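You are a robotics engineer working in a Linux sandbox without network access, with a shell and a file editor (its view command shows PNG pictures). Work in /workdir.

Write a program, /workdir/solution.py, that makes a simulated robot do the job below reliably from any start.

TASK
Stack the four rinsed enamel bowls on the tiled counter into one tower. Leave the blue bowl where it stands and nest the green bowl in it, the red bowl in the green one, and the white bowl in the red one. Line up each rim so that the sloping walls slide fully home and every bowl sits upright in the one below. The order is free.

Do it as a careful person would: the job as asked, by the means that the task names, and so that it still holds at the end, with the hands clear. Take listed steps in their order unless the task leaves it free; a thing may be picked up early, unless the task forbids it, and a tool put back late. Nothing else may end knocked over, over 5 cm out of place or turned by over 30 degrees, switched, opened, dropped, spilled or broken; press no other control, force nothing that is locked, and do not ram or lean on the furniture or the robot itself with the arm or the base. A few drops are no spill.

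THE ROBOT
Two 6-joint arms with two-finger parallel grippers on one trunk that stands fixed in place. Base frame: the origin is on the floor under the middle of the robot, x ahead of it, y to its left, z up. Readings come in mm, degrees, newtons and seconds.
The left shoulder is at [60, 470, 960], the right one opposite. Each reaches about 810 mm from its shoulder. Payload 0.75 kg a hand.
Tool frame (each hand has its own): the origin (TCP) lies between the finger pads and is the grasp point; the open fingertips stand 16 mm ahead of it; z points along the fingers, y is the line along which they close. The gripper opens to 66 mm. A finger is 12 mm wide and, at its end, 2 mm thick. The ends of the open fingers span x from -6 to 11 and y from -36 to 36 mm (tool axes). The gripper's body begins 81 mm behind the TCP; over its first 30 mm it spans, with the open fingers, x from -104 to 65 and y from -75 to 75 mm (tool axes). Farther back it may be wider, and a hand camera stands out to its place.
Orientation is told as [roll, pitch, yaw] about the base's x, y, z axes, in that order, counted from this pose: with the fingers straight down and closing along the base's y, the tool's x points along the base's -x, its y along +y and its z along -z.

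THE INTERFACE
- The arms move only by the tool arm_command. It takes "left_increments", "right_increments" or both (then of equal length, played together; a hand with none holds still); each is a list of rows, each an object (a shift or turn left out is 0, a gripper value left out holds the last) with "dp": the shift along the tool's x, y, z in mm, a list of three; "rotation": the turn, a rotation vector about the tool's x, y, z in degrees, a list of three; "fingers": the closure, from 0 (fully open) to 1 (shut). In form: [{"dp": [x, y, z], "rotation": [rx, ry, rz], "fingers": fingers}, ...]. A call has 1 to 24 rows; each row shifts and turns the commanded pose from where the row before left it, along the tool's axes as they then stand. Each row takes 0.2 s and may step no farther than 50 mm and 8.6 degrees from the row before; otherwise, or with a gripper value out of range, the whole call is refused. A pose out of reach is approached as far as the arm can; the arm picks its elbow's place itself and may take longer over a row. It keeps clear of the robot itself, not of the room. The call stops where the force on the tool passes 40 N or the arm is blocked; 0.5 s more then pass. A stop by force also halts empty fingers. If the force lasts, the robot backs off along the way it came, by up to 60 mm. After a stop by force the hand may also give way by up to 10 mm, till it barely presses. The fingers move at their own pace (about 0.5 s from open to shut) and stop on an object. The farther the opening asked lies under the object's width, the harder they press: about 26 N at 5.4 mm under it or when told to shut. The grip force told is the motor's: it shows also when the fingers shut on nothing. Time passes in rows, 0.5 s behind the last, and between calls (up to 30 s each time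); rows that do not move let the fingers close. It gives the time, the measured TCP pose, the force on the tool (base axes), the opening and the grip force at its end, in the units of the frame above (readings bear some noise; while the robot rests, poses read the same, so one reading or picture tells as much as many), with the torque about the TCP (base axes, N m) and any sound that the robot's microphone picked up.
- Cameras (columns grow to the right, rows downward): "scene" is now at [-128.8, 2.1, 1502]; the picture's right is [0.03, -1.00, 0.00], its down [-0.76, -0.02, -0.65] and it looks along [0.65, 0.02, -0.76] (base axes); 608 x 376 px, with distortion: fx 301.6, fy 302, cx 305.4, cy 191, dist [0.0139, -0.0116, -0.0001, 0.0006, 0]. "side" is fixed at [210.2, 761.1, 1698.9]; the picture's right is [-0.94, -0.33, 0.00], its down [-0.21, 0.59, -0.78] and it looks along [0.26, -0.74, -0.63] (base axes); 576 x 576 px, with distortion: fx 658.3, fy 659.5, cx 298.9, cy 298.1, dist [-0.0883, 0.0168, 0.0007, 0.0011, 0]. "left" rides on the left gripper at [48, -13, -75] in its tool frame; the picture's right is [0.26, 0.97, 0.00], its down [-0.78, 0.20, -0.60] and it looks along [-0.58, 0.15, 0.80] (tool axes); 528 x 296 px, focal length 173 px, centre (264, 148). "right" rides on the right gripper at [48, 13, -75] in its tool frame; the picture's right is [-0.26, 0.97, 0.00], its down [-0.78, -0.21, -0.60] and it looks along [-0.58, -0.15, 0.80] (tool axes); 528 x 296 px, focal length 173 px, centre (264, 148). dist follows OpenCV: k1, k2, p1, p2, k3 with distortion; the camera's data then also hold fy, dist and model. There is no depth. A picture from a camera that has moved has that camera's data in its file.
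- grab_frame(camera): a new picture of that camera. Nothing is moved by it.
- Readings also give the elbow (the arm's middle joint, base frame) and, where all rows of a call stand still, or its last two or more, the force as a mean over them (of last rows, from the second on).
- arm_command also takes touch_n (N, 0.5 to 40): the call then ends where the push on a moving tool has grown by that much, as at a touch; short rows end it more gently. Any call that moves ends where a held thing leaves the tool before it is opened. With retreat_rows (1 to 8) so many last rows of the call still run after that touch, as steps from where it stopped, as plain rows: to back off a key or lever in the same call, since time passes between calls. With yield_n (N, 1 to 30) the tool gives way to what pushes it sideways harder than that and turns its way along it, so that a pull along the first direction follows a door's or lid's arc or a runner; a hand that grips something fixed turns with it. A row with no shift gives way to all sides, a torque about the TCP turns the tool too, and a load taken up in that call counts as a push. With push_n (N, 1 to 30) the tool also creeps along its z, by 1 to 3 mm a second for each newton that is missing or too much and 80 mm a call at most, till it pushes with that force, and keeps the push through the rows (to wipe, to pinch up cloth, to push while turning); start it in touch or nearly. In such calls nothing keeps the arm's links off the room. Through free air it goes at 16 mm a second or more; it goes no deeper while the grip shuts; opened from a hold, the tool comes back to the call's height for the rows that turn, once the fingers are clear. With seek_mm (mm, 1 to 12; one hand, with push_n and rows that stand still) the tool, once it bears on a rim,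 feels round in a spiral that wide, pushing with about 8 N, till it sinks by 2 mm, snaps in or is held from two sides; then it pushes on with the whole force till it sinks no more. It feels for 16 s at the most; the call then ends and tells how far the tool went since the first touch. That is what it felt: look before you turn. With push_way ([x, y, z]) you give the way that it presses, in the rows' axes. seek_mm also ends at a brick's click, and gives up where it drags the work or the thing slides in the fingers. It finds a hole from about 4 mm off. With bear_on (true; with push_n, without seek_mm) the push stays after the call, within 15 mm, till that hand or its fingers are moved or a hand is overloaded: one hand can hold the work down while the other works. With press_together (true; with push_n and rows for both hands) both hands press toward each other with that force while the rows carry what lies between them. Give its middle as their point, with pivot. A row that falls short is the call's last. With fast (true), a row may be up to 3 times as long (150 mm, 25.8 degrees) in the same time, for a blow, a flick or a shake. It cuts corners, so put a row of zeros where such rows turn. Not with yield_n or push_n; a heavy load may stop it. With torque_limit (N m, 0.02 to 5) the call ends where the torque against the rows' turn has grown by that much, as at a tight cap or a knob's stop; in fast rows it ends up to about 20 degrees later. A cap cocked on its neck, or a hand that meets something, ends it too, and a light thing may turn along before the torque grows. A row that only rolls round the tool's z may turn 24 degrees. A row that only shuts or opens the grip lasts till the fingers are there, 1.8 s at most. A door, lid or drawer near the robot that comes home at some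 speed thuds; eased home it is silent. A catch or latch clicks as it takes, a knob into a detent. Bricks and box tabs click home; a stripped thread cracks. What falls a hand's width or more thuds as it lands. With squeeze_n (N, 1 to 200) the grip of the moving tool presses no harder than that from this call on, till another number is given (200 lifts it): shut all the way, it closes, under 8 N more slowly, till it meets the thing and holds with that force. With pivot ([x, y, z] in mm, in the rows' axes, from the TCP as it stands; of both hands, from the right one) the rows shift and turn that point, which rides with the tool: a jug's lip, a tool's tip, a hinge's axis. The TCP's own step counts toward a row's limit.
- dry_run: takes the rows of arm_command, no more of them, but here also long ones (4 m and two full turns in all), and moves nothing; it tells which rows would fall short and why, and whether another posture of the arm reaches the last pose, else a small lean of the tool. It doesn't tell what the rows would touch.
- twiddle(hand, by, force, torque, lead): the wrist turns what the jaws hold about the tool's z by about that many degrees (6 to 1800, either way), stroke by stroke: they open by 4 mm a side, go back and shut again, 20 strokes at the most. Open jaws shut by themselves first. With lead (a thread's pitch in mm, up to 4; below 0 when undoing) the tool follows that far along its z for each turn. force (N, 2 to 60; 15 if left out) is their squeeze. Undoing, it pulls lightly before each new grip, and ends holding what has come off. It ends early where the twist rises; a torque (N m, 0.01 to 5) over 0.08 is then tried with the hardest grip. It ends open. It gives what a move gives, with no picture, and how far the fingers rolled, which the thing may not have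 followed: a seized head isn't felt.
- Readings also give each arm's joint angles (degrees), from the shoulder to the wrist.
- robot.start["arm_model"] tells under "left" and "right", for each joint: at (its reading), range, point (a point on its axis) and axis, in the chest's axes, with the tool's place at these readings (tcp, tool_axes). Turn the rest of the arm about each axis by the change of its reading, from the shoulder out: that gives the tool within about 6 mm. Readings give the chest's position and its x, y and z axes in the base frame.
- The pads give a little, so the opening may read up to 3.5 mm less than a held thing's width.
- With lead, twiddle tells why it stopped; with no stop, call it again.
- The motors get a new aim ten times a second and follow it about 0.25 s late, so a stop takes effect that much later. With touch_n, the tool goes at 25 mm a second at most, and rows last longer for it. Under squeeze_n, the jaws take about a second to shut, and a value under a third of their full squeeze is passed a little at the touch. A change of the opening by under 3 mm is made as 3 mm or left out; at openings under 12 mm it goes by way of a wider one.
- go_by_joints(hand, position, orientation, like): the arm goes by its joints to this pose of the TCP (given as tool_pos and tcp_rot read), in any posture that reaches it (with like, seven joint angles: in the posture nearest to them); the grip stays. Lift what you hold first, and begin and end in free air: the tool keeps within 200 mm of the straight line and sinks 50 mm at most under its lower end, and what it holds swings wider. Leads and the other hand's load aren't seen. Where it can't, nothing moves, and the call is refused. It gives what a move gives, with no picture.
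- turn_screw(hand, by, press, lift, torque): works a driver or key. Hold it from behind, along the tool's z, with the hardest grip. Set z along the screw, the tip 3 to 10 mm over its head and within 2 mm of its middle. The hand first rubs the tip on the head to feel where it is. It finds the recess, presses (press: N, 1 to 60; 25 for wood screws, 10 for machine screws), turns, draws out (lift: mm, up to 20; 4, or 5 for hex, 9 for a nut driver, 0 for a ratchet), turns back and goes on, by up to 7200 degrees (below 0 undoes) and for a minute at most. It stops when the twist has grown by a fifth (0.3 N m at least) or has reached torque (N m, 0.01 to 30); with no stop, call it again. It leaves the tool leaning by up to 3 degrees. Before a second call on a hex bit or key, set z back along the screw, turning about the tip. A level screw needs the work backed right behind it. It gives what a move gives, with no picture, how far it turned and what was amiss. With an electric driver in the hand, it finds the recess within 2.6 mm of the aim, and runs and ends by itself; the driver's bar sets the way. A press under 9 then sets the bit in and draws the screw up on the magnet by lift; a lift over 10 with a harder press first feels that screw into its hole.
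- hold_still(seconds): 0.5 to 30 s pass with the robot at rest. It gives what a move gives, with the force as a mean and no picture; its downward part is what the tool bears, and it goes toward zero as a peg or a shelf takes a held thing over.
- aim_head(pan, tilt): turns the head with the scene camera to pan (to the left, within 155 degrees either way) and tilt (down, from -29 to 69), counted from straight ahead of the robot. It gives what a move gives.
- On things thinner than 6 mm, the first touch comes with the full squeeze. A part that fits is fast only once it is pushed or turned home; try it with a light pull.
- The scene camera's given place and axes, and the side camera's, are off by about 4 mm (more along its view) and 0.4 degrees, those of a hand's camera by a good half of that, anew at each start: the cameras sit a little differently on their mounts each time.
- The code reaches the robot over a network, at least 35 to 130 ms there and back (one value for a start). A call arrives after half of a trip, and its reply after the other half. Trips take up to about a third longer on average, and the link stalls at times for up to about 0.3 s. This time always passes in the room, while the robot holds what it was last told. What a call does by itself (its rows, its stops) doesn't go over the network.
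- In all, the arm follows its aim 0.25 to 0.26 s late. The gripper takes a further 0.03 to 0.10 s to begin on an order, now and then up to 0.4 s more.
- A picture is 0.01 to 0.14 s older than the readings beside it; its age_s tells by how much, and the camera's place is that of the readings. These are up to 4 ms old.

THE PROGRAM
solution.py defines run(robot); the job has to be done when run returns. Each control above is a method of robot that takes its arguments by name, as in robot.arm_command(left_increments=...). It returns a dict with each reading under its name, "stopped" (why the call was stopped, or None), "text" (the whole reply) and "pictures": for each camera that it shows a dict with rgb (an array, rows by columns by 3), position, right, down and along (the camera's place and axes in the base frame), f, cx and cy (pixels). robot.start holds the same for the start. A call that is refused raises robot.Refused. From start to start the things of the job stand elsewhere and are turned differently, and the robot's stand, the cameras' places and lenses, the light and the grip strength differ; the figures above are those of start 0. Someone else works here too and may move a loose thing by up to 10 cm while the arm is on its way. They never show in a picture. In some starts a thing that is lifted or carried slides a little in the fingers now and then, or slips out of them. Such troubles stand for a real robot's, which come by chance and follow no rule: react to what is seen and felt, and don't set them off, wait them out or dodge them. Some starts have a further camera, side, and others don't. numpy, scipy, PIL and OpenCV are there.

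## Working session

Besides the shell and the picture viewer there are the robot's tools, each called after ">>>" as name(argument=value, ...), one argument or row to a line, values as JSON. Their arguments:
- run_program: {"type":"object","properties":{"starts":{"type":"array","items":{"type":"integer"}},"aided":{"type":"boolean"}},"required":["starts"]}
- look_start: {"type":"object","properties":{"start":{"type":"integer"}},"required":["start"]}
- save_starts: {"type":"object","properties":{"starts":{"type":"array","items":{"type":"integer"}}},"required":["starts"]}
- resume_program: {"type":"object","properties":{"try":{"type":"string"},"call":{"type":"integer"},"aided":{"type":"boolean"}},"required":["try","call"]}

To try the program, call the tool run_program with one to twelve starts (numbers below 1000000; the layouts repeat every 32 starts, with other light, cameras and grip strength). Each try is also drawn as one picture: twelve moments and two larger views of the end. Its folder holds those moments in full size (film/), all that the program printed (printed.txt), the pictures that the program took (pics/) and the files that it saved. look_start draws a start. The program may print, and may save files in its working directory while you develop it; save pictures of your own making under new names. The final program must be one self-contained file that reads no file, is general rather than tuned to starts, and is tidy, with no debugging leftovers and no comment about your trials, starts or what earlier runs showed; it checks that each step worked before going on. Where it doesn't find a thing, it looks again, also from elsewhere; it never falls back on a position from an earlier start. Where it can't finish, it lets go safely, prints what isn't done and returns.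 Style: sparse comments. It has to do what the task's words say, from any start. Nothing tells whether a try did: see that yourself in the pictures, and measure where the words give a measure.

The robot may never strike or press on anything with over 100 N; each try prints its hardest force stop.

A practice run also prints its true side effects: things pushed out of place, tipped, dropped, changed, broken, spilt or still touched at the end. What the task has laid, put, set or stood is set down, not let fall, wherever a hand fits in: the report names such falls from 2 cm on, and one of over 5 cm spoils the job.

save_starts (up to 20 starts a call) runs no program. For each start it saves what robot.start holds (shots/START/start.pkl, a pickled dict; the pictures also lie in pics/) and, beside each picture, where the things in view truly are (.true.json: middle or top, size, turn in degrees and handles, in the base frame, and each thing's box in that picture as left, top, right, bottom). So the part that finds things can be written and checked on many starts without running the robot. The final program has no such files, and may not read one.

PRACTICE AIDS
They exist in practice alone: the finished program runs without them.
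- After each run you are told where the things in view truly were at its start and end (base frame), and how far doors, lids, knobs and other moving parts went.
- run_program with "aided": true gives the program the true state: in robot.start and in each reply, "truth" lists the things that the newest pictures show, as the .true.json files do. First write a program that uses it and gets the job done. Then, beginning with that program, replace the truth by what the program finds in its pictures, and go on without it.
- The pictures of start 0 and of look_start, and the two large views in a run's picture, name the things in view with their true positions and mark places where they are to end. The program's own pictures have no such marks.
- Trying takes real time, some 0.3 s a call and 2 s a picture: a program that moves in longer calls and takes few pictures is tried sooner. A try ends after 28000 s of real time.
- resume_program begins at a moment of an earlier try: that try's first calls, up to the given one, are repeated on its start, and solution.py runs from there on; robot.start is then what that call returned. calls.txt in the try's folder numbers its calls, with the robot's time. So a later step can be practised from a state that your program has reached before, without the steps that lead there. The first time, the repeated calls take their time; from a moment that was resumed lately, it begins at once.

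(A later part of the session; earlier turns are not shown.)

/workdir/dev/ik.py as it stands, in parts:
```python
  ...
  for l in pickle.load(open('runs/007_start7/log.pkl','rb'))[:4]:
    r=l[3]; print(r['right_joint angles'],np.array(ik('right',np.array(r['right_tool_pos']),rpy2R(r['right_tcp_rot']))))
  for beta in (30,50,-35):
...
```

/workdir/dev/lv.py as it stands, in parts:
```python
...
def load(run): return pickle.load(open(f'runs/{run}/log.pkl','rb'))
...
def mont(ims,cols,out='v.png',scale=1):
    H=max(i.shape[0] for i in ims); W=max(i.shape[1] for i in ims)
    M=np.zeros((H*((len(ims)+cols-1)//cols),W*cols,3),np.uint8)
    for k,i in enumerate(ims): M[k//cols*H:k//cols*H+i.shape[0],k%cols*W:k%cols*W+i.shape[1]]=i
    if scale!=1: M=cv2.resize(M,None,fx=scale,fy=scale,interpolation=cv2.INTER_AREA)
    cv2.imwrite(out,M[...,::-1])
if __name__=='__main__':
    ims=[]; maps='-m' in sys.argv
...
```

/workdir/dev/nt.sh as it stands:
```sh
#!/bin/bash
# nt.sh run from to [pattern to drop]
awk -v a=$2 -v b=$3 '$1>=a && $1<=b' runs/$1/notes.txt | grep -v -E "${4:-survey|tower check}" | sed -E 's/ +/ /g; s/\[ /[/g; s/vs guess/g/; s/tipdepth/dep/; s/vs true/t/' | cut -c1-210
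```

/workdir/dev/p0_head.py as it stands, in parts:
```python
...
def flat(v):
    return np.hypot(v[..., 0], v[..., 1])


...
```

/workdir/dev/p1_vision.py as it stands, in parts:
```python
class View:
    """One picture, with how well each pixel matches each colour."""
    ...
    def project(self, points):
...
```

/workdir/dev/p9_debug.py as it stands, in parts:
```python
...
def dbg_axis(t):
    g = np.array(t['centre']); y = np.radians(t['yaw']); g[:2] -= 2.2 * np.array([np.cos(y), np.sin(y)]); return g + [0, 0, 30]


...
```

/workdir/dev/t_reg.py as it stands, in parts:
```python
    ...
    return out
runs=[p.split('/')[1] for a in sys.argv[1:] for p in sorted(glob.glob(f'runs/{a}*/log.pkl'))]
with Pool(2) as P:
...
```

View /workdir/v.png

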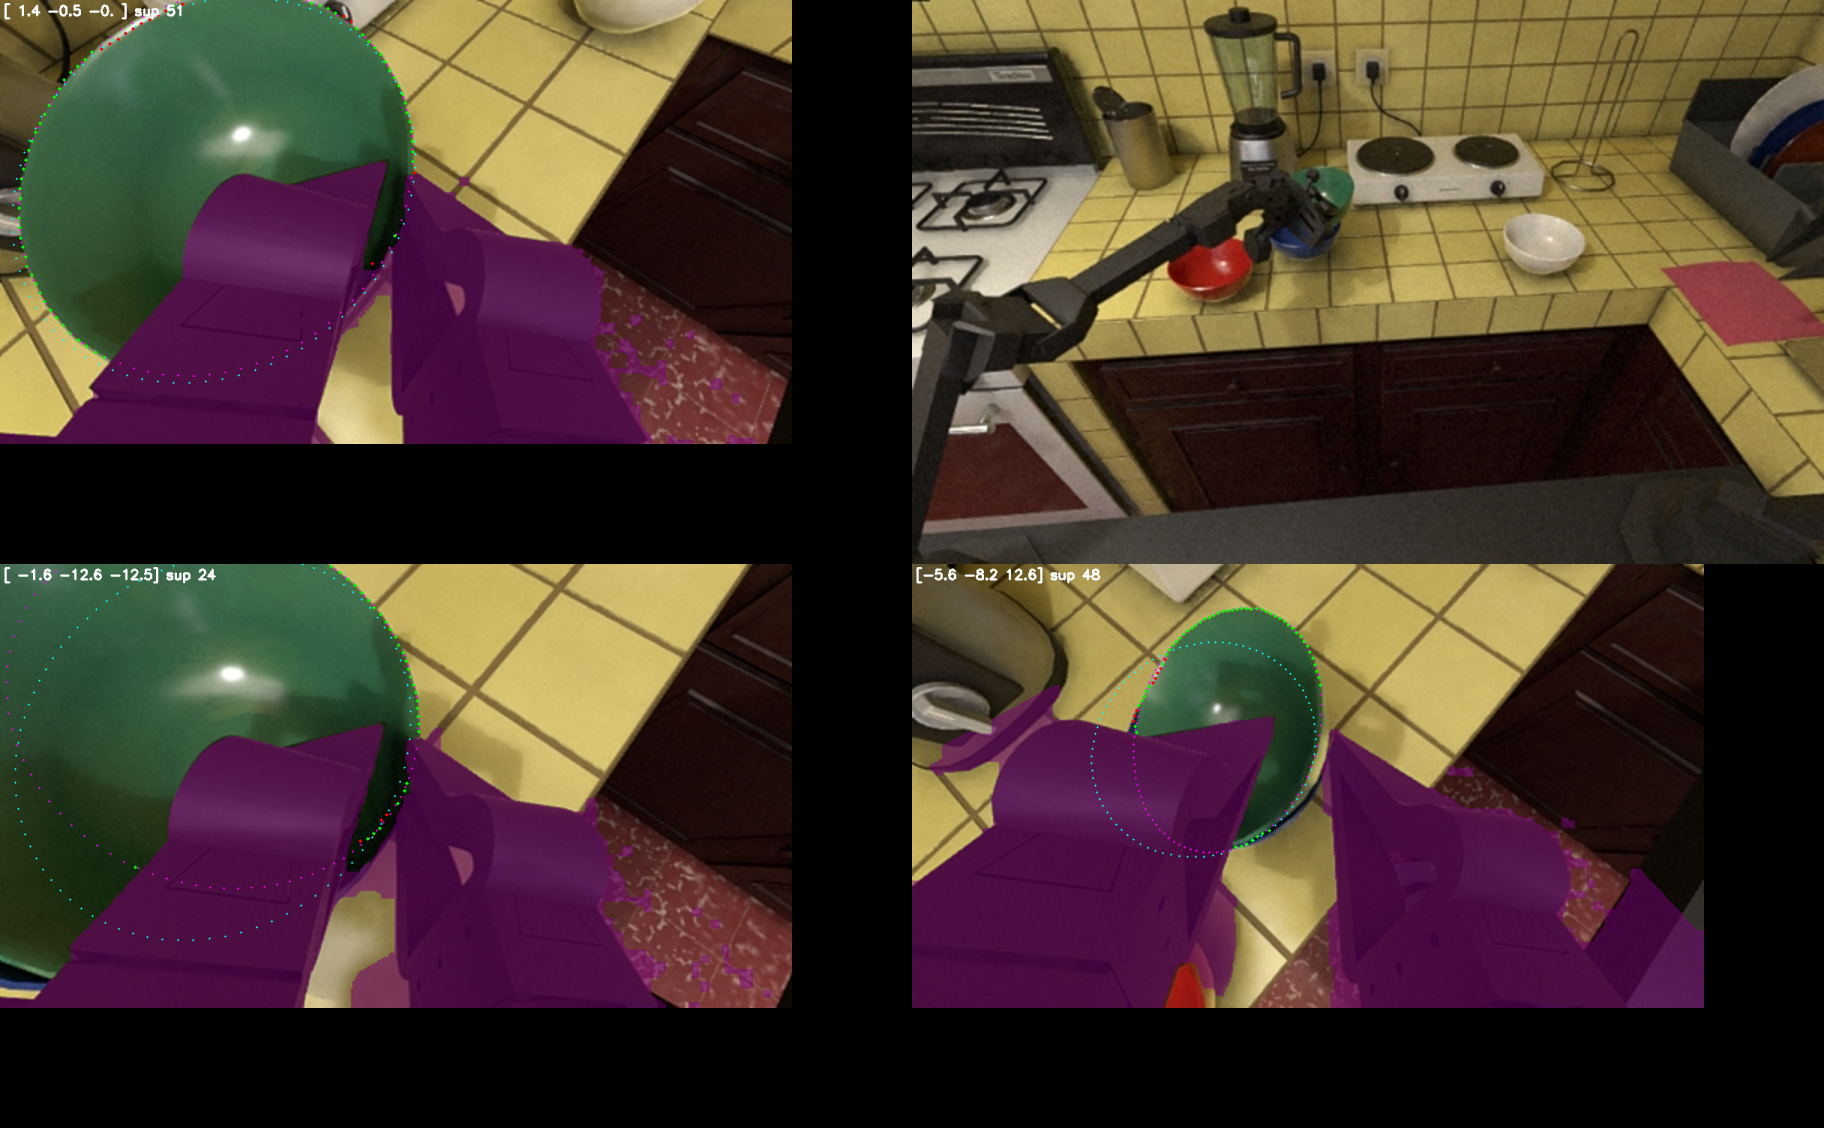

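```bash
cd /workdir && python - <<'E'
import sys; sys.path.insert(0,'dev')
from lv import *
L=load('011_start6')
for i,e in enumerate(L):
    c=e['state']['clock']
    if 97<c<102 or 372<c<378:
        print(i,e['cam'],c,np.array(e['state']['left_tool_pos']),[(dbg_axis(t).round().tolist(),t['tilt']) for t in e['truth'] if 'bowl' in t['name'] and 'centre' in t and -200<t['centre'][1]<150])
E
dev/nt.sh 011_start6 372 378 'survey'; dev/nt.sh 011_start0 20 57 'survey|stage'
```

```text
20 left 98.5 [458.7 -82.6 982.6] [([523.0, -94.0, 983.0], 2), ([635.0, 29.0, 981.0], 0)]
21 scene 98.5 [458.7 -82.6 982.6] [([523.0, -94.0, 983.0], 2), ([635.0, 29.0, 981.0], 0)]
22 left 101.1 [ 575.3   -4.9 1061. ] [([640.0, 21.0, 1063.0], 11), ([655.0, 54.0, 981.0], 0)]
23 scene 101.1 [ 575.3   -4.9 1061. ] [([641.0, 22.0, 1064.0], 11), ([655.0, 54.0, 981.0], 0)]
88 left 374.4 [467.  -81.8 983.2] [([641.0, 27.0, 996.0], 0), ([641.0, 25.0, 1012.0], 1), ([533.0, -88.0, 985.0], 1), ([641.0, 26.0, 981.0], 0)]
89 scene 374.4 [467.  -81.8 983.2] [([641.0, 27.0, 996.0], 0), ([641.0, 25.0, 1012.0], 1), ([533.0, -89.0, 986.0], 2), ([641.0, 26.0, 981.0], 0)]
90 left 377.0 [ 579.6    4.4 1080.8] [([687.0, 85.0, 996.0], 0), ([687.0, 85.0, 1011.0], 1), ([651.0, 12.0, 1086.0], 16), ([687.0, 85.0, 981.0], 0)]
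91 scene 377.0 [ 579.6    4.4 1080.8] [([687.0, 85.0, 996.0], 0), ([687.0, 85.0, 1011.0], 1), ([651.0, 13.0, 1086.0], 16), ([687.0, 85.0, 981.0], 0)]
372.2 grip white az -6 miss [-3.2 1.4 0.3] d 569 J [41.5 46.1 102.8]
373.4 pinch gap 3.2
374.4 look 88 white g [-1.2 3.4 2.1] n [-0.8 1.5] sup 72 dep 14.6 gap 3.2 | t [3.2 -3.7 1.4] tilt 1 yaw 34.0
374.4 tower check 0.97 0.97 [-0.7 1.3 0. ]
377.0 look 90 white g [3.6 -4.4 -3.9] n [-10.2 11.4] sup 61 dep 10.9 gap 3.2 | t [-0.9 6.1 2.3] tilt 16 yaw 15.0
377.0 tower check 0.00 0.12 [3. 63. 0.]
 20.2 look 4 green g [-0.3 -10.4 -0.2] n [3.2 -0.1] sup 74 dep 14.5 gap 3.2 | t [1.6 0.7 -4.6] tilt 4 yaw 22.0
 20.2 tower check 0.75 0.75 [-0.3 0.1 0. ]
 21.4 look 6 green g [0.8 0.8 -0.2] n [0.8 0. ] sup 75 dep 14.3 gap 3.2 | t [0.7 1.8 -3.9] tilt 1 yaw 24.0
 24.0 TROUBLE stopped in row 7 (right hand): the held thing left the tool; the commanded pose is now the measured one
 31.6 PLAN green right lean 42 dist 664 relay None front 436.0
 36.0 look 8 blue g [-7.1 2.7 -7.3] n [1.3 0.7] sup 62 dep -76.8 gap 24.1 | t [0.7 -2.5 -7.3] tilt 0 yaw 19.0
 39.5 look 9 green g [-8. 5.9 -3.9] n [1.1 -0.8] sup 67 dep -59.9 gap 40.0 | t [1.7 0.2 -3.9] tilt 0 yaw 13.0
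 41.3 look 10 green g [-3.1 3. 0.4] n [-1.2 1.1] sup 66 dep 4.8 gap 40.0 | t [-0. 2.2 -2.2] tilt 0 yaw 13.0
 43.7 grip green az -17 miss [-0.7 0.6 0.2] d 421 J [27.4 28.5 123.3]
 44.9 pinch gap 3.2
 46.0 look 11 green g [3.7 9.3 -2. ] n [3.2 0.3] sup 57 dep 13.0 gap 3.2 | t [1.9 0.6 -2.5] tilt 4 yaw 22.0
 46.0 tower check 0.77 0.77 [-2.7 8.4 0. ]
 48.5 look 13 green g [0.2 0.1 -0.4] n [-0.2 -0.5] sup 52 dep 12.6 gap 3.2 | t [1.7 -0.8 -4.2] tilt 1 yaw 2.0
 48.5 tower check 0.90 0.90 [13. 4. 0.]
 54.8 look 15 green g [-0.8 -1.4 3.5] n [-1. -0.] sup 48 dep 12.4 gap 3.2 | t [-0.6 -0.1 -4.4] tilt 0 yaw 2.0
 54.8 SEAT green az 2 [-1.6 0.2 1.6] tilt 1.0 lag [-1.6 0.9 8. ] [-5.5, -5.3, 3.0] TRUE (502,24,981 t0 y2) (502,24,996 t0 y2)
```

```bash
cd /workdir && cat > dev/t_head.py <<'E'
import sys,glob; sys.path.insert(0,'dev')
from lv import *
def cases(runs):
    for run in runs:
        L=load(run); seen=set()
        for i,e in enumerate(L):
            if e['cam']!='scene': continue
            st=e['state']
            if abs(st['left_tool_pos'][1])<480 or abs(st['right_tool_pos'][1])<480: continue
            T=sorted([t for t in e['truth'] if 'bowl' in t['name'] and 'centre' in t],key=lambda t:-t['centre'][2])
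            if not T or T[0]['centre'][2]<960: continue
            top=T[0]; S=[t for t in T if flat(np.array(t['centre'])-top['centre'])<50]
            key=(tuple(np.round(np.array(top['centre'])/2)),round(e['pic']['right'][0],1))
            if key in seen: continue
            seen.add(key); yield run,i,e,S
if __name__=='__main__':
    ims=[]
    for run,i,e,S in cases([p.split('/')[1] for a in sys.argv[1:] for p in sorted(glob.glob(f'runs/{a}*/log.pkl'))]):
        v=View(e['pic']); p=v.project(dbg_axis(S[0])).astype(int)
        im=cv2.resize(np.array(e['pic']['rgb'])[p[1]-35:p[1]+45,p[0]-40:p[0]+40],None,fx=3,fy=3,interpolation=cv2.INTER_CUBIC)
        cv2.putText(im,'%s:%d z%d t%d'%(run[9:],i,S[0]['centre'][2],S[0]['tilt']),(2,12),0,0.45,(255,255,255),1); ims.append(im)
    print(len(ims)); mont(ims[:30],6)
E
python dev/t_head.py 011
```

```text
20
```

View /workdir/v.png

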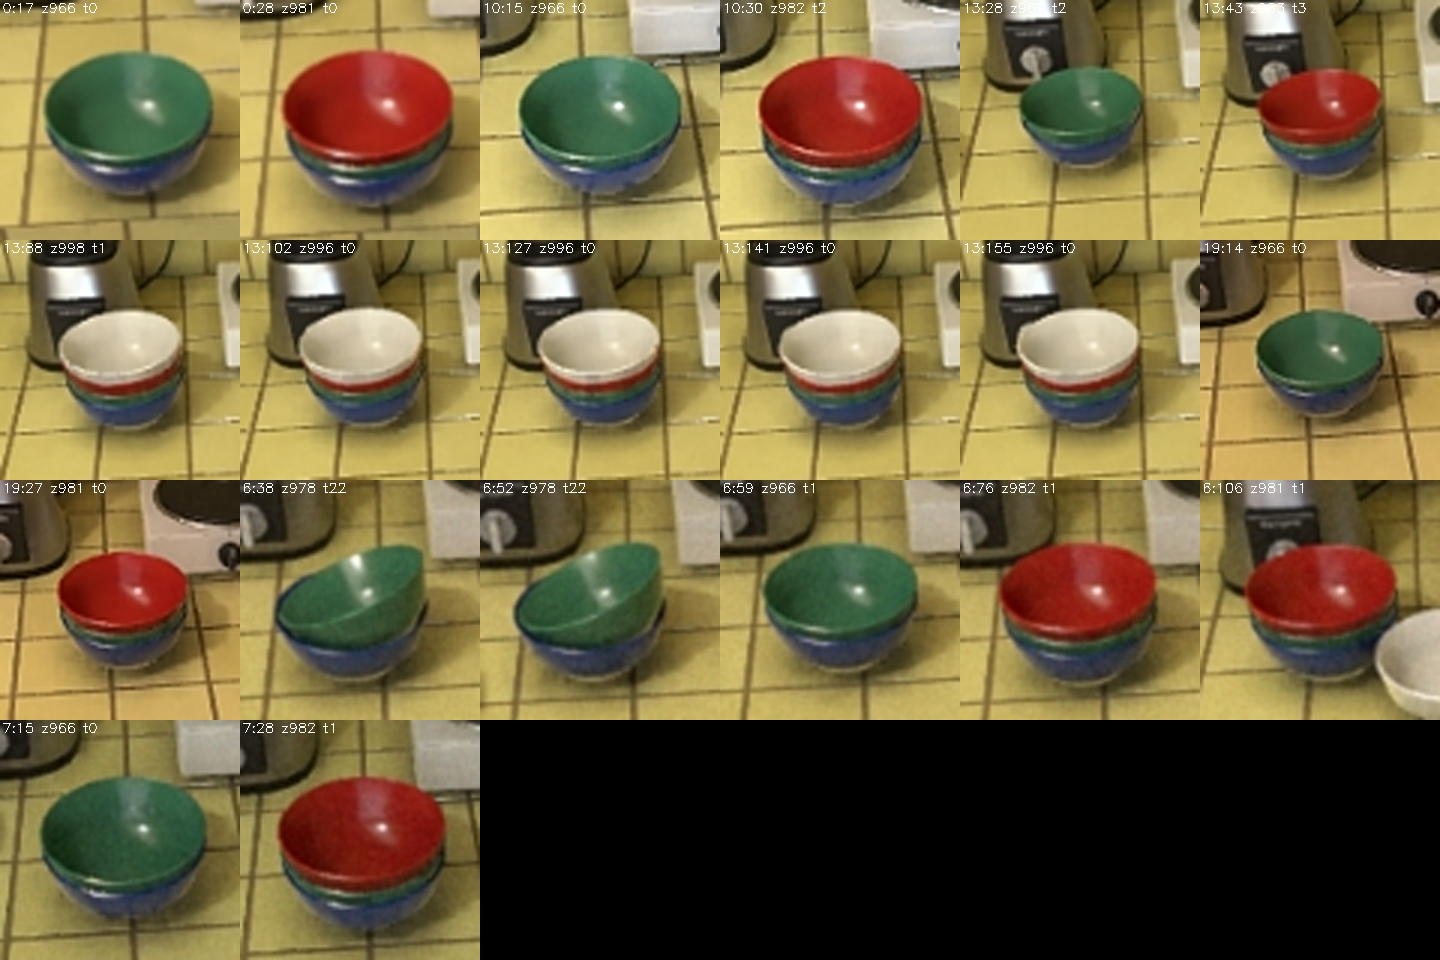

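```bash
cd /workdir && cat dev/build.sh && cat dev/p0_head.py && cat dev/p1_vision.py
```

```text
#!/bin/bash
cd /workdir
if [ "$1" = final ]; then cat dev/p0_head.py dev/p1_vision.py dev/p2_hand.py dev/p3_job.py | grep -v '# dbg$' > solution.py
else cat dev/p0_head.py dev/p1_vision.py dev/p2_hand.py dev/p3_job.py dev/p9_debug.py > solution.py; fi
cat dev/p0_head.py dev/p1_vision.py dev/p2_hand.py dev/p3_job.py dev/p9_debug.py > dev/sol.py
python -m py_compile solution.py
"""Nests the green, red and white bowls in the blue one.

The head camera finds the bowls. A leaning hand, its camera on top, pinches a bowl's wall and
measures rims from close by: where to grip, how the bowl hangs, and how deep it has sunk.
"""
import cv2
import numpy as np
from scipy.optimize import least_squares
from scipy.spatial.transform import Rotation

UP = np.array([0., 0., 1.])
ORDER = ('blue', 'green', 'red', 'white')

COUNTER_Z = 920.
APRON = 100.            # height of the counter's tiled front
BOWL_HEIGHT = 61.
RIM_Z = COUNTER_Z + BOWL_HEIGHT
RIM_R = 75.
PROFILE = np.array([[RIM_R, 0.], [71., 15.], [67., 28.], [52., 46.], [32., 61.]])  # radius, depth
WALL = 13.              # the upper wall's slope from upright
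FACET = 40.             # the wall has a flat every so many degrees; nested flats must line up
PITCH = 15.             # rim to rim when a bowl is fully home; twice that on crossed flats
LANE = 200.             # so far behind the counter's front a carried bowl clears the appliances

GRIP_R = 68.8
GRIP_DEPTH = 13.
REACH = 570.            # shoulder to wrist
FAR = 722.              # shoulder to a level bowl in the hand
FINGERTIP = np.array([-3., 0., 16.])
FINGER = np.array([[-5, -1, 20], [10, -1, 20], [-5, 3, 20], [10, 3, 20], [-18, -1, -75],
                   [32, -1, -60], [32, -1, -42], [31, 26, -42], [25, 30, -75], [-18, 30, -75.]])
HAND_BALLS = np.array([[-80, 0, -114, 31], [3, 58, -92, 30], [3, -58, -92, 30], [0, 0, -160, 45],
                       [3, 22, 8, 9], [3, -22, 8, 9], [8, 34, -50, 24], [8, -34, -50, 24.]])


class Trouble(Exception):
    """A step didn't work."""


def unit(v):
    return v / np.linalg.norm(v)


def heading(degrees):
    a = np.radians(degrees)
    return np.stack([np.cos(a), np.sin(a), 0. * a], -1)


def bearing(v):
    return np.degrees(np.arctan2(v[1], v[0]))


def flat(v):
    return np.hypot(v[..., 0], v[..., 1])


def wrap(a, period=360.):
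    return (a + period / 2) % period - period / 2


def ramp(x, low, high):
    return np.clip((x - low) / (high - low), 0, 1)


def turn(degrees):
    return Rotation.from_rotvec(np.radians(degrees)).as_matrix()


def turn_of(matrix):
    return np.degrees(Rotation.from_matrix(matrix).as_rotvec())


def angle(a, b):
    return np.degrees(np.arctan2(np.linalg.norm(np.cross(a, b)), a @ b))


def swing(a, b):
    """The shortest turn that takes direction a to b."""
    axis = np.cross(a, b)
    return turn(axis / (np.linalg.norm(axis) + 1e-12) * angle(a, b))


class Rim:
    def __init__(self, centre, normal=UP):
        self.centre, self.normal = np.array(centre, float), np.array(normal, float)

    def ring(self, angles, radius=RIM_R, depth=0.):
        return self.centre - depth * self.normal + radius * heading(angles) @ swing(UP, self.normal).T


class View:
    """One picture, with how well each pixel matches each colour."""

    def __init__(self, picture, fingers=()):
        self.cam = picture
        self.eye = np.array(picture['position'], float)
        self.axes = np.array([picture[k] for k in ('right', 'down', 'along')], float)
        self.rgb = cv2.GaussianBlur(np.asarray(picture['rgb'], np.float32), (0, 0), 0.7)
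        log = np.log(self.rgb + 8)
        r, b = log[..., 0] - log[..., 1], log[..., 2] - log[..., 1]
        light = self.rgb[..., 1]
        tiles = (r > -0.05) & (r < 0.35) & (b < -0.35) & (light > 60)
        level = 150.
        if tiles.mean() > 0.03:     # the yellow tiles tell the colour cast
            r = r - (np.median(r[tiles]) - 0.13)
            b = b - np.clip(np.median(b[tiles]) + 0.6, -0.12, 0.12)
            level = np.median(light[tiles])
        plain = ramp(r, -0.15, -0.05) * ramp(r, 0.42, 0.3)
        self.maps = {
            'red': ramp(r, 0.45, 0.8) * ramp(b, 0.25, 0.1),
            'green': ramp(r, -0.03, -0.22) * ramp(b, 0.2, 0.05),
            'blue': ramp(b - r, 0.1, 0.45) * ramp(b, 0., 0.15),
            'white': plain * ramp(b, -0.48, -0.28) * ramp(light / level, 0.4, 0.6),
            'tile': plain * ramp(b, -0.25, -0.4) * ramp(light / level, 0.2, 0.35)}
        hidden = self.shadow(fingers, 9)
        tinted = self.maps['red'] + self.maps['green'] + self.maps['blue'] > 0.4
        hidden[tinted | (light > 0.62 * level)] = 0
        hidden = cv2.morphologyEx(hidden, cv2.MORPH_OPEN, np.ones((5, 5), np.uint8))
        hidden = cv2.morphologyEx(hidden, cv2.MORPH_CLOSE, np.ones((9, 9), np.uint8))
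        self.clear = 1 - hidden.astype(np.float32)

    def shadow(self, solids, grow):
        mask = np.zeros(self.rgb.shape[:2], np.uint8)
        for points in solids:
            cv2.fillConvexPoly(mask, cv2.convexHull(self.project(points).astype(np.int32)), 1)
        return cv2.dilate(mask, np.ones((grow, grow), np.uint8))

    def project(self, points):
        c = self.cam
        d = (points - self.eye) @ self.axes.T
        x, y = (d[..., i] / np.maximum(d[..., 2], 5.) for i in (0, 1))
        if c.get('dist') is not None:
            k1, k2, p1, p2, k3 = c['dist']
            q = np.minimum(x * x + y * y, 2.5)
            s = 1 + q * (k1 + q * (k2 + q * k3))
            x, y = (x * s + 2 * p1 * x * y + p2 * (q + 2 * x * x),
                    y * s + 2 * p2 * x * y + p1 * (q + 2 * y * y))
        return np.stack([c['cx'] + c['f'] * x, c['cy'] + c.get('fy', c['f']) * y], -1)

    @staticmethod
    def sample(image, pixels):
        return cv2.remap(image, pixels.astype(np.float32), None, cv2.INTER_LINEAR)

    def shares(self, colour, centres, depth=BOWL_HEIGHT):
        """For each rim centre: the colour's share inside and outside a bowl's outline, and how
        much of that is in sight."""
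        spokes = heading(np.arange(0, 360, 12.))
        toward = self.eye - centres
        ahead, above = (toward @ spokes.T)[..., None], toward[:, 2, None, None]

        def outline(depth, margin):
            profile = PROFILE[PROFILE[:, 1] <= depth]
            radii, depths = profile.T
            widest = profile[(radii + (ahead - radii) * depths / (above + depths)).argmax(-1)]
            return centres[:, None] + (widest[..., :1] + margin) * spokes - widest[..., 1:] * UP

        inside = np.hstack([outline(min(depth, 30), -8), centres[:, None] + 42 * spokes[::2]])
        shares, seen = [], 1.
        for points in (inside, outline(depth, 9)):
            pixels = self.project(points)
            weight = self.sample(self.clear, pixels)
            hits = (self.sample(self.maps[colour], pixels) * weight).sum(1)
            shares.append(hits / (weight.sum(1) + 1e-6))
            seen = np.minimum(seen, weight.mean(1))
        return *shares, seen

    def fills(self, colour, rim):
        return self.shares(colour, rim.centre[None])[0][0] > 0.3

    def find(self, colour, near, span, depth=BOWL_HEIGHT):
        """The best matching rim centre within span of near and at its height, and its score."""
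        span = np.broadcast_to(span, 2)
        for half, step in ((span, max(6., span.max() / 50)), ((12, 12), 2.)):
            grid = np.meshgrid(*(np.arange(-h, h + 1, step) for h in half), [0.])
            centres = near + np.stack(grid, -1).reshape(-1, 3)
            inside, outside, seen = self.shares(colour, centres, depth)
            scores = (inside - outside) * ramp(seen, 0.08, 0.3)
            near = centres[scores > scores.max() - 0.01]
            near = near[flat(near - centres[scores.argmax()]) < 25].mean(0)
        return near, scores.max()

    def rim_edges(self, colour, rim, span):
        """Edges across the part of the rim that outlines the bowl: angle, pixel, outward
        direction, and whether the colour ends there or just meets a like one."""
        angles = np.arange(0, 360, 3.)
        points = rim.ring(angles)
        outward = (points - rim.centre) / RIM_R - np.tan(np.radians(WALL + 6)) * rim.normal
        outlining = ((self.eye - points) * outward).sum(1) < 0
        at = self.project(points)
        along = self.project(rim.ring(angles + 1)) - at
        out = np.c_[along[:, 1], -along[:, 0]] / (flat(along)[:, None] + 1e-9)
        out *= np.sign(((at - at.mean(0)) * out).sum())
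        steps = np.arange(-span - 4, span + 4.1, 0.5)
        pixels = at[:, None] + steps[:, None] * out[:, None]
        tint = self.sample(self.maps[colour], pixels)
        tone = np.sqrt(self.sample(self.rgb, pixels))
        kernel = np.r_[np.full(6, 1 / 6), 0, np.full(6, -1 / 6)][None]
        drop = cv2.filter2D(tint, -1, kernel)
        alike = cv2.erode(tint, np.ones((1, 13), np.uint8)) > 0.8
        contrast = np.abs(cv2.filter2D(tone, -1, kernel)).sum(2)
        edge = np.maximum(drop, 0.4 * alike * contrast / (contrast + 0.8))
        edge *= cv2.erode(self.sample(self.clear, pixels), np.ones((1, 13), np.uint8)) > 0.99
        edge[:, :8] = edge[:, -8:] = 0
        best = (edge * (1 - 0.25 * (steps / span) ** 2)).argmax(1)
        rows = np.arange(len(best))
        window = np.clip(best[:, None] + np.arange(-4, 5), 0, len(steps) - 1)
        weight = np.abs(np.gradient(tone, axis=1)).sum(2)[rows[:, None], window] ** 2 + 1e-9
        shift = (weight * steps[window]).sum(1) / weight.sum(1)
        good = outlining & (edge[rows, best] > 0.22)
        return angles[good], (at + shift[:, None] * out)[good], out[good], ~alike[rows, best][good]

    def refine(self, colour, start, spans):
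        """Fits a rim's place and tilt to the edges near start; gives it and its support."""
        frame = swing(UP, start.normal)

        def rim_at(x):
            return Rim(start.centre + x[:3], unit(frame @ [x[3], x[4], 1.]))

        def misses(x):
            return ((self.project(rim_at(x).ring(angles)) - edges) * out).sum(1)

        x = np.zeros(5)
        for span in spans:
            angles, edges, out, sure = self.rim_edges(colour, rim_at(x), span)
            if sure.sum() < 15:
                return None, 0.
            weight = np.where(sure, 1., 0.6)
            x = least_squares(lambda x: np.r_[weight * misses(x), x[:3] / 25, x[3:] / 0.1], x,
                              loss='cauchy', f_scale=max(span / 6, 0.8),
                              x_scale=[1, 1, 1, .01, .01], max_nfev=10).x
        miss = misses(x)
        agreed = angles[np.abs(miss) < 1.5]
        if len(agreed) < 20 or np.diff(np.r_[agreed, agreed[0] + 360]).max() > 200:
            return None, 0.
        rim = rim_at(x)
        rim.dbg = (angles, edges, miss)  # dbg
        return rim, (weight * np.exp(-miss ** 2)).sum()

    def measure(self, colour, guess, span):
        """The rim of that colour within span of the guess, or None."""
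        def best(starts):
            return max((self.refine(colour, start, (24, 14, 8, 4, 3)) for start in starts),
                       key=lambda fit: fit[1])

        finds = [self.find(colour, guess.centre + rise * UP, span) for rise in (0., -12., 12.)]
        starts = [guess] + [Rim(centre, guess.normal) for centre, score in finds if score > 0.3]
        rim, support = best(starts)
        if support < 40:
            tilted = best(Rim(starts[-1].centre, turn(18 * heading(way)) @ guess.normal)
                          for way in (0, 90, 180, 270))
            if tilted[1] > support + 8:
                rim, support = tilted
        if rim is not None:
            rim, support = max((rim, support), self.refine(colour, rim, (10, 6, 3)),
                               key=lambda fit: fit[1])
            rim.support = support  # dbg
        return rim if support > 22 and self.fills(colour, rim) else None

    def counter_front(self, y):
        """The x of the counter's front, by where the lower edge of its tiles shows."""
        ys, xs = np.meshgrid(y + np.arange(-150, 151, 10.), np.arange(200, 700, 2.))
        points = np.stack([xs, ys, np.full_like(xs, COUNTER_Z - APRON)], -1)
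        tiled = self.sample(self.maps['tile'], self.project(points)).mean(1) > 0.5
        solid = np.convolve(tiled, np.ones(10), 'valid') == 10
        return xs[solid.argmax(), 0] if solid.any() else None
```

```bash
cd /workdir && cat dev/p2_hand.py
```

```text
class Hand:
    """One arm. A pose is (position, rotation matrix), with the wrist's known skew taken out."""

    def __init__(self, robot, side):
        self.robot, self.side, self.state = robot, side, robot.start
        self.sign = 1 if side == 'right' else -1
        self.shoulder = np.array([60., -470. * self.sign, 960.])
        self.reach = REACH
        self.skew = np.eye(3)   # from the true orientation to the one that the motors tell
        self.aim = self.told()
        self.lean = 35.
        self.load = None        # the held bowl's rim, in the tool frame
        self.firm = False       # the held bowl sits deep in the fingers
        self.astride = False    # the fingers may be down in a bowl
        self.parked = False

    def told(self):
        rot = Rotation.from_euler('xyz', self.state[self.side + '_tcp_rot'], degrees=True)
        return np.array(self.state[self.side + '_tool_pos']), rot.as_matrix() * [-1, 1, -1]

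    def pose(self):
        pos, rot = self.told()
        return pos, self.skew.T @ rot

    def lag(self):
        return self.told()[0] - self.aim[0]

    def gap(self):
        return self.state[self.side + '_finger_gap']

    def distance(self, point):
        return flat(point - self.shoulder)

    def wrist(self, pos, rot):
        return pos - 200 * self.skew @ rot[:, 2] - self.shoulder

    def wrist_joints(self, pos, rot):
        """The wrist's bend, and its roll counted the way that turns the camera on top."""
        wrist, rot = self.wrist(pos, rot), self.skew @ rot
        length = np.linalg.norm(wrist)
        slope = np.arcsin(wrist[2] / length) - np.arccos(min((length - 3500 / length) / 600, 1))
        forearm = np.cos(slope) * heading(bearing(wrist)) + np.sin(slope) * UP
        hinge = rot.T @ np.cross(forearm, rot[:, 2])
        roll = np.degrees(np.arctan2(self.sign * hinge[0], hinge[1]))
        return angle(forearm, rot[:, 2]), (roll + 90) % 360 - 90

    def drawn_in(self, pos, rot):
        wrist = self.wrist(pos, rot)
        excess = flat(wrist) - np.sqrt(max(self.reach ** 2 - wrist[2] ** 2, 0))
        return pos - max(excess, 0) * heading(bearing(wrist)), rot

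    def send(self, rows):
        self.parked = False
        for i in range(0, len(rows), 24):
            try:
                self.state = self.robot.arm_command(**{self.side + '_increments': rows[i:i + 24]})
            except self.robot.Refused:
                self.aim = self.told()
                raise
            if self.state['stopped']:
                self.aim = self.told()
                stretched = np.linalg.norm(self.wrist(*self.pose())) > self.reach - 15
                if stretched and 'force' in self.state['stopped']:  # there friction reads as force
                    self.reach = max(self.reach - 8, REACH - 24)
                raise Trouble(self.state['stopped'])

    def move(self, *poses, step=40., degrees=7.):
        rows = []
        for pose in poses:
            pos, rot = self.aim[0], self.skew.T @ self.aim[1]
            goal = self.drawn_in(*pose)
            shift, spin = goal[0] - pos, turn_of(goal[1] @ rot.T)
            count = int(max(np.linalg.norm(shift) / step, np.linalg.norm(spin) / degrees)) + 1
            for part in np.arange(1, count + 1) / count:
                to_pos, to_rot = self.drawn_in(pos + part * shift, turn(part * spin) @ rot)
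                at_pos, at_rot = self.aim
                dp = at_rot.T @ (to_pos - at_pos)
                dp *= min(1, 49 / (np.linalg.norm(dp) + 1e-9))
                self.aim = at_pos + at_rot @ dp, self.skew @ to_rot
                rows.append({'dp': dp.tolist(), 'rotation': turn_of(at_rot.T @ self.aim[1]).tolist()})
        self.send(rows)

    def nudge(self, *shifts, spin=np.eye(3)):
        self.move(*((self.aim[0] + shift, spin @ self.skew.T @ self.aim[1]) for shift in shifts), step=15)

    def settle(self, pos, rot):
        """Makes up for the joints' friction; the height comes last and from above."""
        for count in range(7):
            at_pos, at_rot = self.pose()
            miss, spin = pos - at_pos, rot @ at_rot.T
            if count < 3 and (flat(miss) > 4.5 or np.linalg.norm(turn_of(spin)) > 2.5):
                self.nudge(miss * [1, 1, 0], spin=spin)
            elif miss[2] < -1.5:
                self.nudge(miss[2] * UP)
            elif miss[2] > 3.5:
                self.nudge((miss[2] + 40) * UP, (miss[2] + 4) * UP)
            else:
                return flat(miss) < 9
        return False

    def fingers(self, gap):
        self.send([{'fingers': 1 - gap / 66}, {}])

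    def view(self):
        picture = dict(self.robot.grab_frame(camera=self.side)['pictures'][self.side])
        pos, rot = self.pose()
        picture['position'] = pos + self.skew.T @ (picture['position'] - pos)
        for name in ('right', 'down', 'along'):
            picture[name] = self.skew.T @ picture[name]
        finger = FINGER + [0, self.gap() / 2, 0]
        return View(picture, [pos + finger * [1, k, 1] @ rot.T for k in (1, -1)])

    def look(self, colour, guess, span, level):
        """Measures a rim. One known to be level also tells how the wrist is skewed."""
        rim = self.view().measure(colour, guess, span)
        dbg_look(self, colour, guess, rim, span)  # dbg
        if (rim is None or angle(rim.normal, UP) > (13 if level else 45)
                or abs(rim.centre[2] - guess.centre[2]) > (30 if level else 50)):
            raise Trouble(f'the {colour} bowl is not seen standing where it was')
        if not level:
            return rim
        pos, skew = self.pose()[0], swing(UP, rim.normal)
        self.skew = self.skew @ skew
        return Rim(pos + skew.T @ (rim.centre - pos))

    def grip_pose(self, rim, azimuth, depth=GRIP_DEPTH):
        """The fingers astride the wall, leaning along it; azimuth points from them to the middle."""
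        inward, wall = heading(azimuth), np.radians(WALL)
        down = np.sin(wall) * inward - np.cos(wall) * UP
        across = self.sign * (np.cos(wall) * inward + np.sin(wall) * UP)
        ahead = np.cross(across, down)
        rot = np.c_[ahead, across, down] @ turn([0, self.lean, 0])
        pos = -GRIP_R * inward + depth / np.cos(wall) * down + 5 * ahead - rot @ FINGERTIP
        tilt = swing(UP, rim.normal)
        return rim.centre + tilt @ pos, tilt @ rot

    def carry_pose(self, centre, azimuth, nod=0.):
        """The held bowl at centre, its far side nod degrees down, or as nearly so as reach allows."""
        rot = self.grip_pose(Rim(centre), azimuth)[1]
        rot = turn(nod * heading(azimuth + 90)) @ swing(rot @ self.load.normal, UP) @ rot
        axis = heading(bearing(centre - self.shoulder) - 90)
        for tilt in np.arange(0, 14.1, 0.5):
            pose = centre - turn(tilt * axis) @ rot @ self.load.centre, turn(tilt * axis) @ rot
            if np.linalg.norm(self.wrist(*pose)) <= self.reach:
                break
        return pose

    @staticmethod
    def room(pos, rot, obstacles):
        """The hand's clearance from bowls with these rim centres."""
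        balls = pos + HAND_BALLS[:, :3] @ rot.T
        return min([(np.hypot(np.maximum(flat(balls - top) - RIM_R, 0),
                              np.maximum(balls[:, 2] - top[2], 0)) - HAND_BALLS[:, 3]).min()
                    for top in obstacles], default=99.)

    def best_azimuth(self, rim, obstacles, dislike=lambda azimuth: 0.):
        """Where round the rim the hand has reach, room and a sound wrist."""
        def cost(azimuth):
            pos, rot = self.grip_pose(rim, azimuth)
            bend, roll = self.wrist_joints(pos, rot)
            housing = pos + rot @ HAND_BALLS[0, :3]
            return (max(np.linalg.norm(self.wrist(pos, rot)) - self.reach + 6, 0) / 3
                    + max(roll - 156, 0) ** 2 / 12 + max(28 - bend, 0) / 2
                    + max(22 - self.room(pos, rot, obstacles), 0) / 2
                    + max(housing[0] - rim.centre[0], 0) / 4
                    + abs(self.sign * (azimuth - facing) + 46) / 25 + dislike(azimuth))

        facing = bearing(rim.centre - self.shoulder)
        return min(facing + self.sign * np.arange(-90, 41.), key=cost)

    def take(self, rim):
        pos, rot = self.pose()
        self.load = Rim(rot.T @ (rim.centre - pos), rot.T @ rim.normal)
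        self.firm = (self.load.centre - FINGERTIP) @ self.load.normal > 7

    def held(self):
        pos, rot = self.pose()
        return Rim(pos + rot @ self.load.centre, rot @ self.load.normal)

    def check_load(self, colour):
        """Measures how the bowl hangs in the fingers, and gives its rim."""
        if self.gap() < 1.5:
            raise Trouble(f'the {colour} bowl slipped out')
        guess, view = self.held(), self.view()
        rim = view.measure(colour, guess, 25)
        dbg_look(self, colour, guess, rim, 25)  # dbg
        if rim is None:
            self.firm = self.firm and self.gap() < 4.5 and view.fills(colour, guess)
        elif np.linalg.norm(rim.centre - guess.centre) > 40 or angle(rim.normal, guess.normal) > 15:
            self.firm = False
        else:
            self.take(rim)
        return rim or guess

    def withdraw(self):
        """Rises along the wall that the fingers straddle."""
        pos, rot = self.pose()
        self.move((pos + 60 * unit(UP - rot[2, 1] * rot[:, 1]), rot), step=15)
        self.astride = False

    def let_go(self):
        pos, rot = self.pose()
        self.move((pos + UP, rot))      # stop pressing first
        self.load = None
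        self.fingers(24)
        self.withdraw()

    def park(self):
        if not self.parked:
            self.skew, self.lean = np.eye(3), 20.
            pos, rot = self.pose()
            self.move((np.r_[pos[:2], max(pos[2], 1120)], rot),
                      self.grip_pose(Rim([340, -540 * self.sign, 1150]), 0))
            self.parked = True
```

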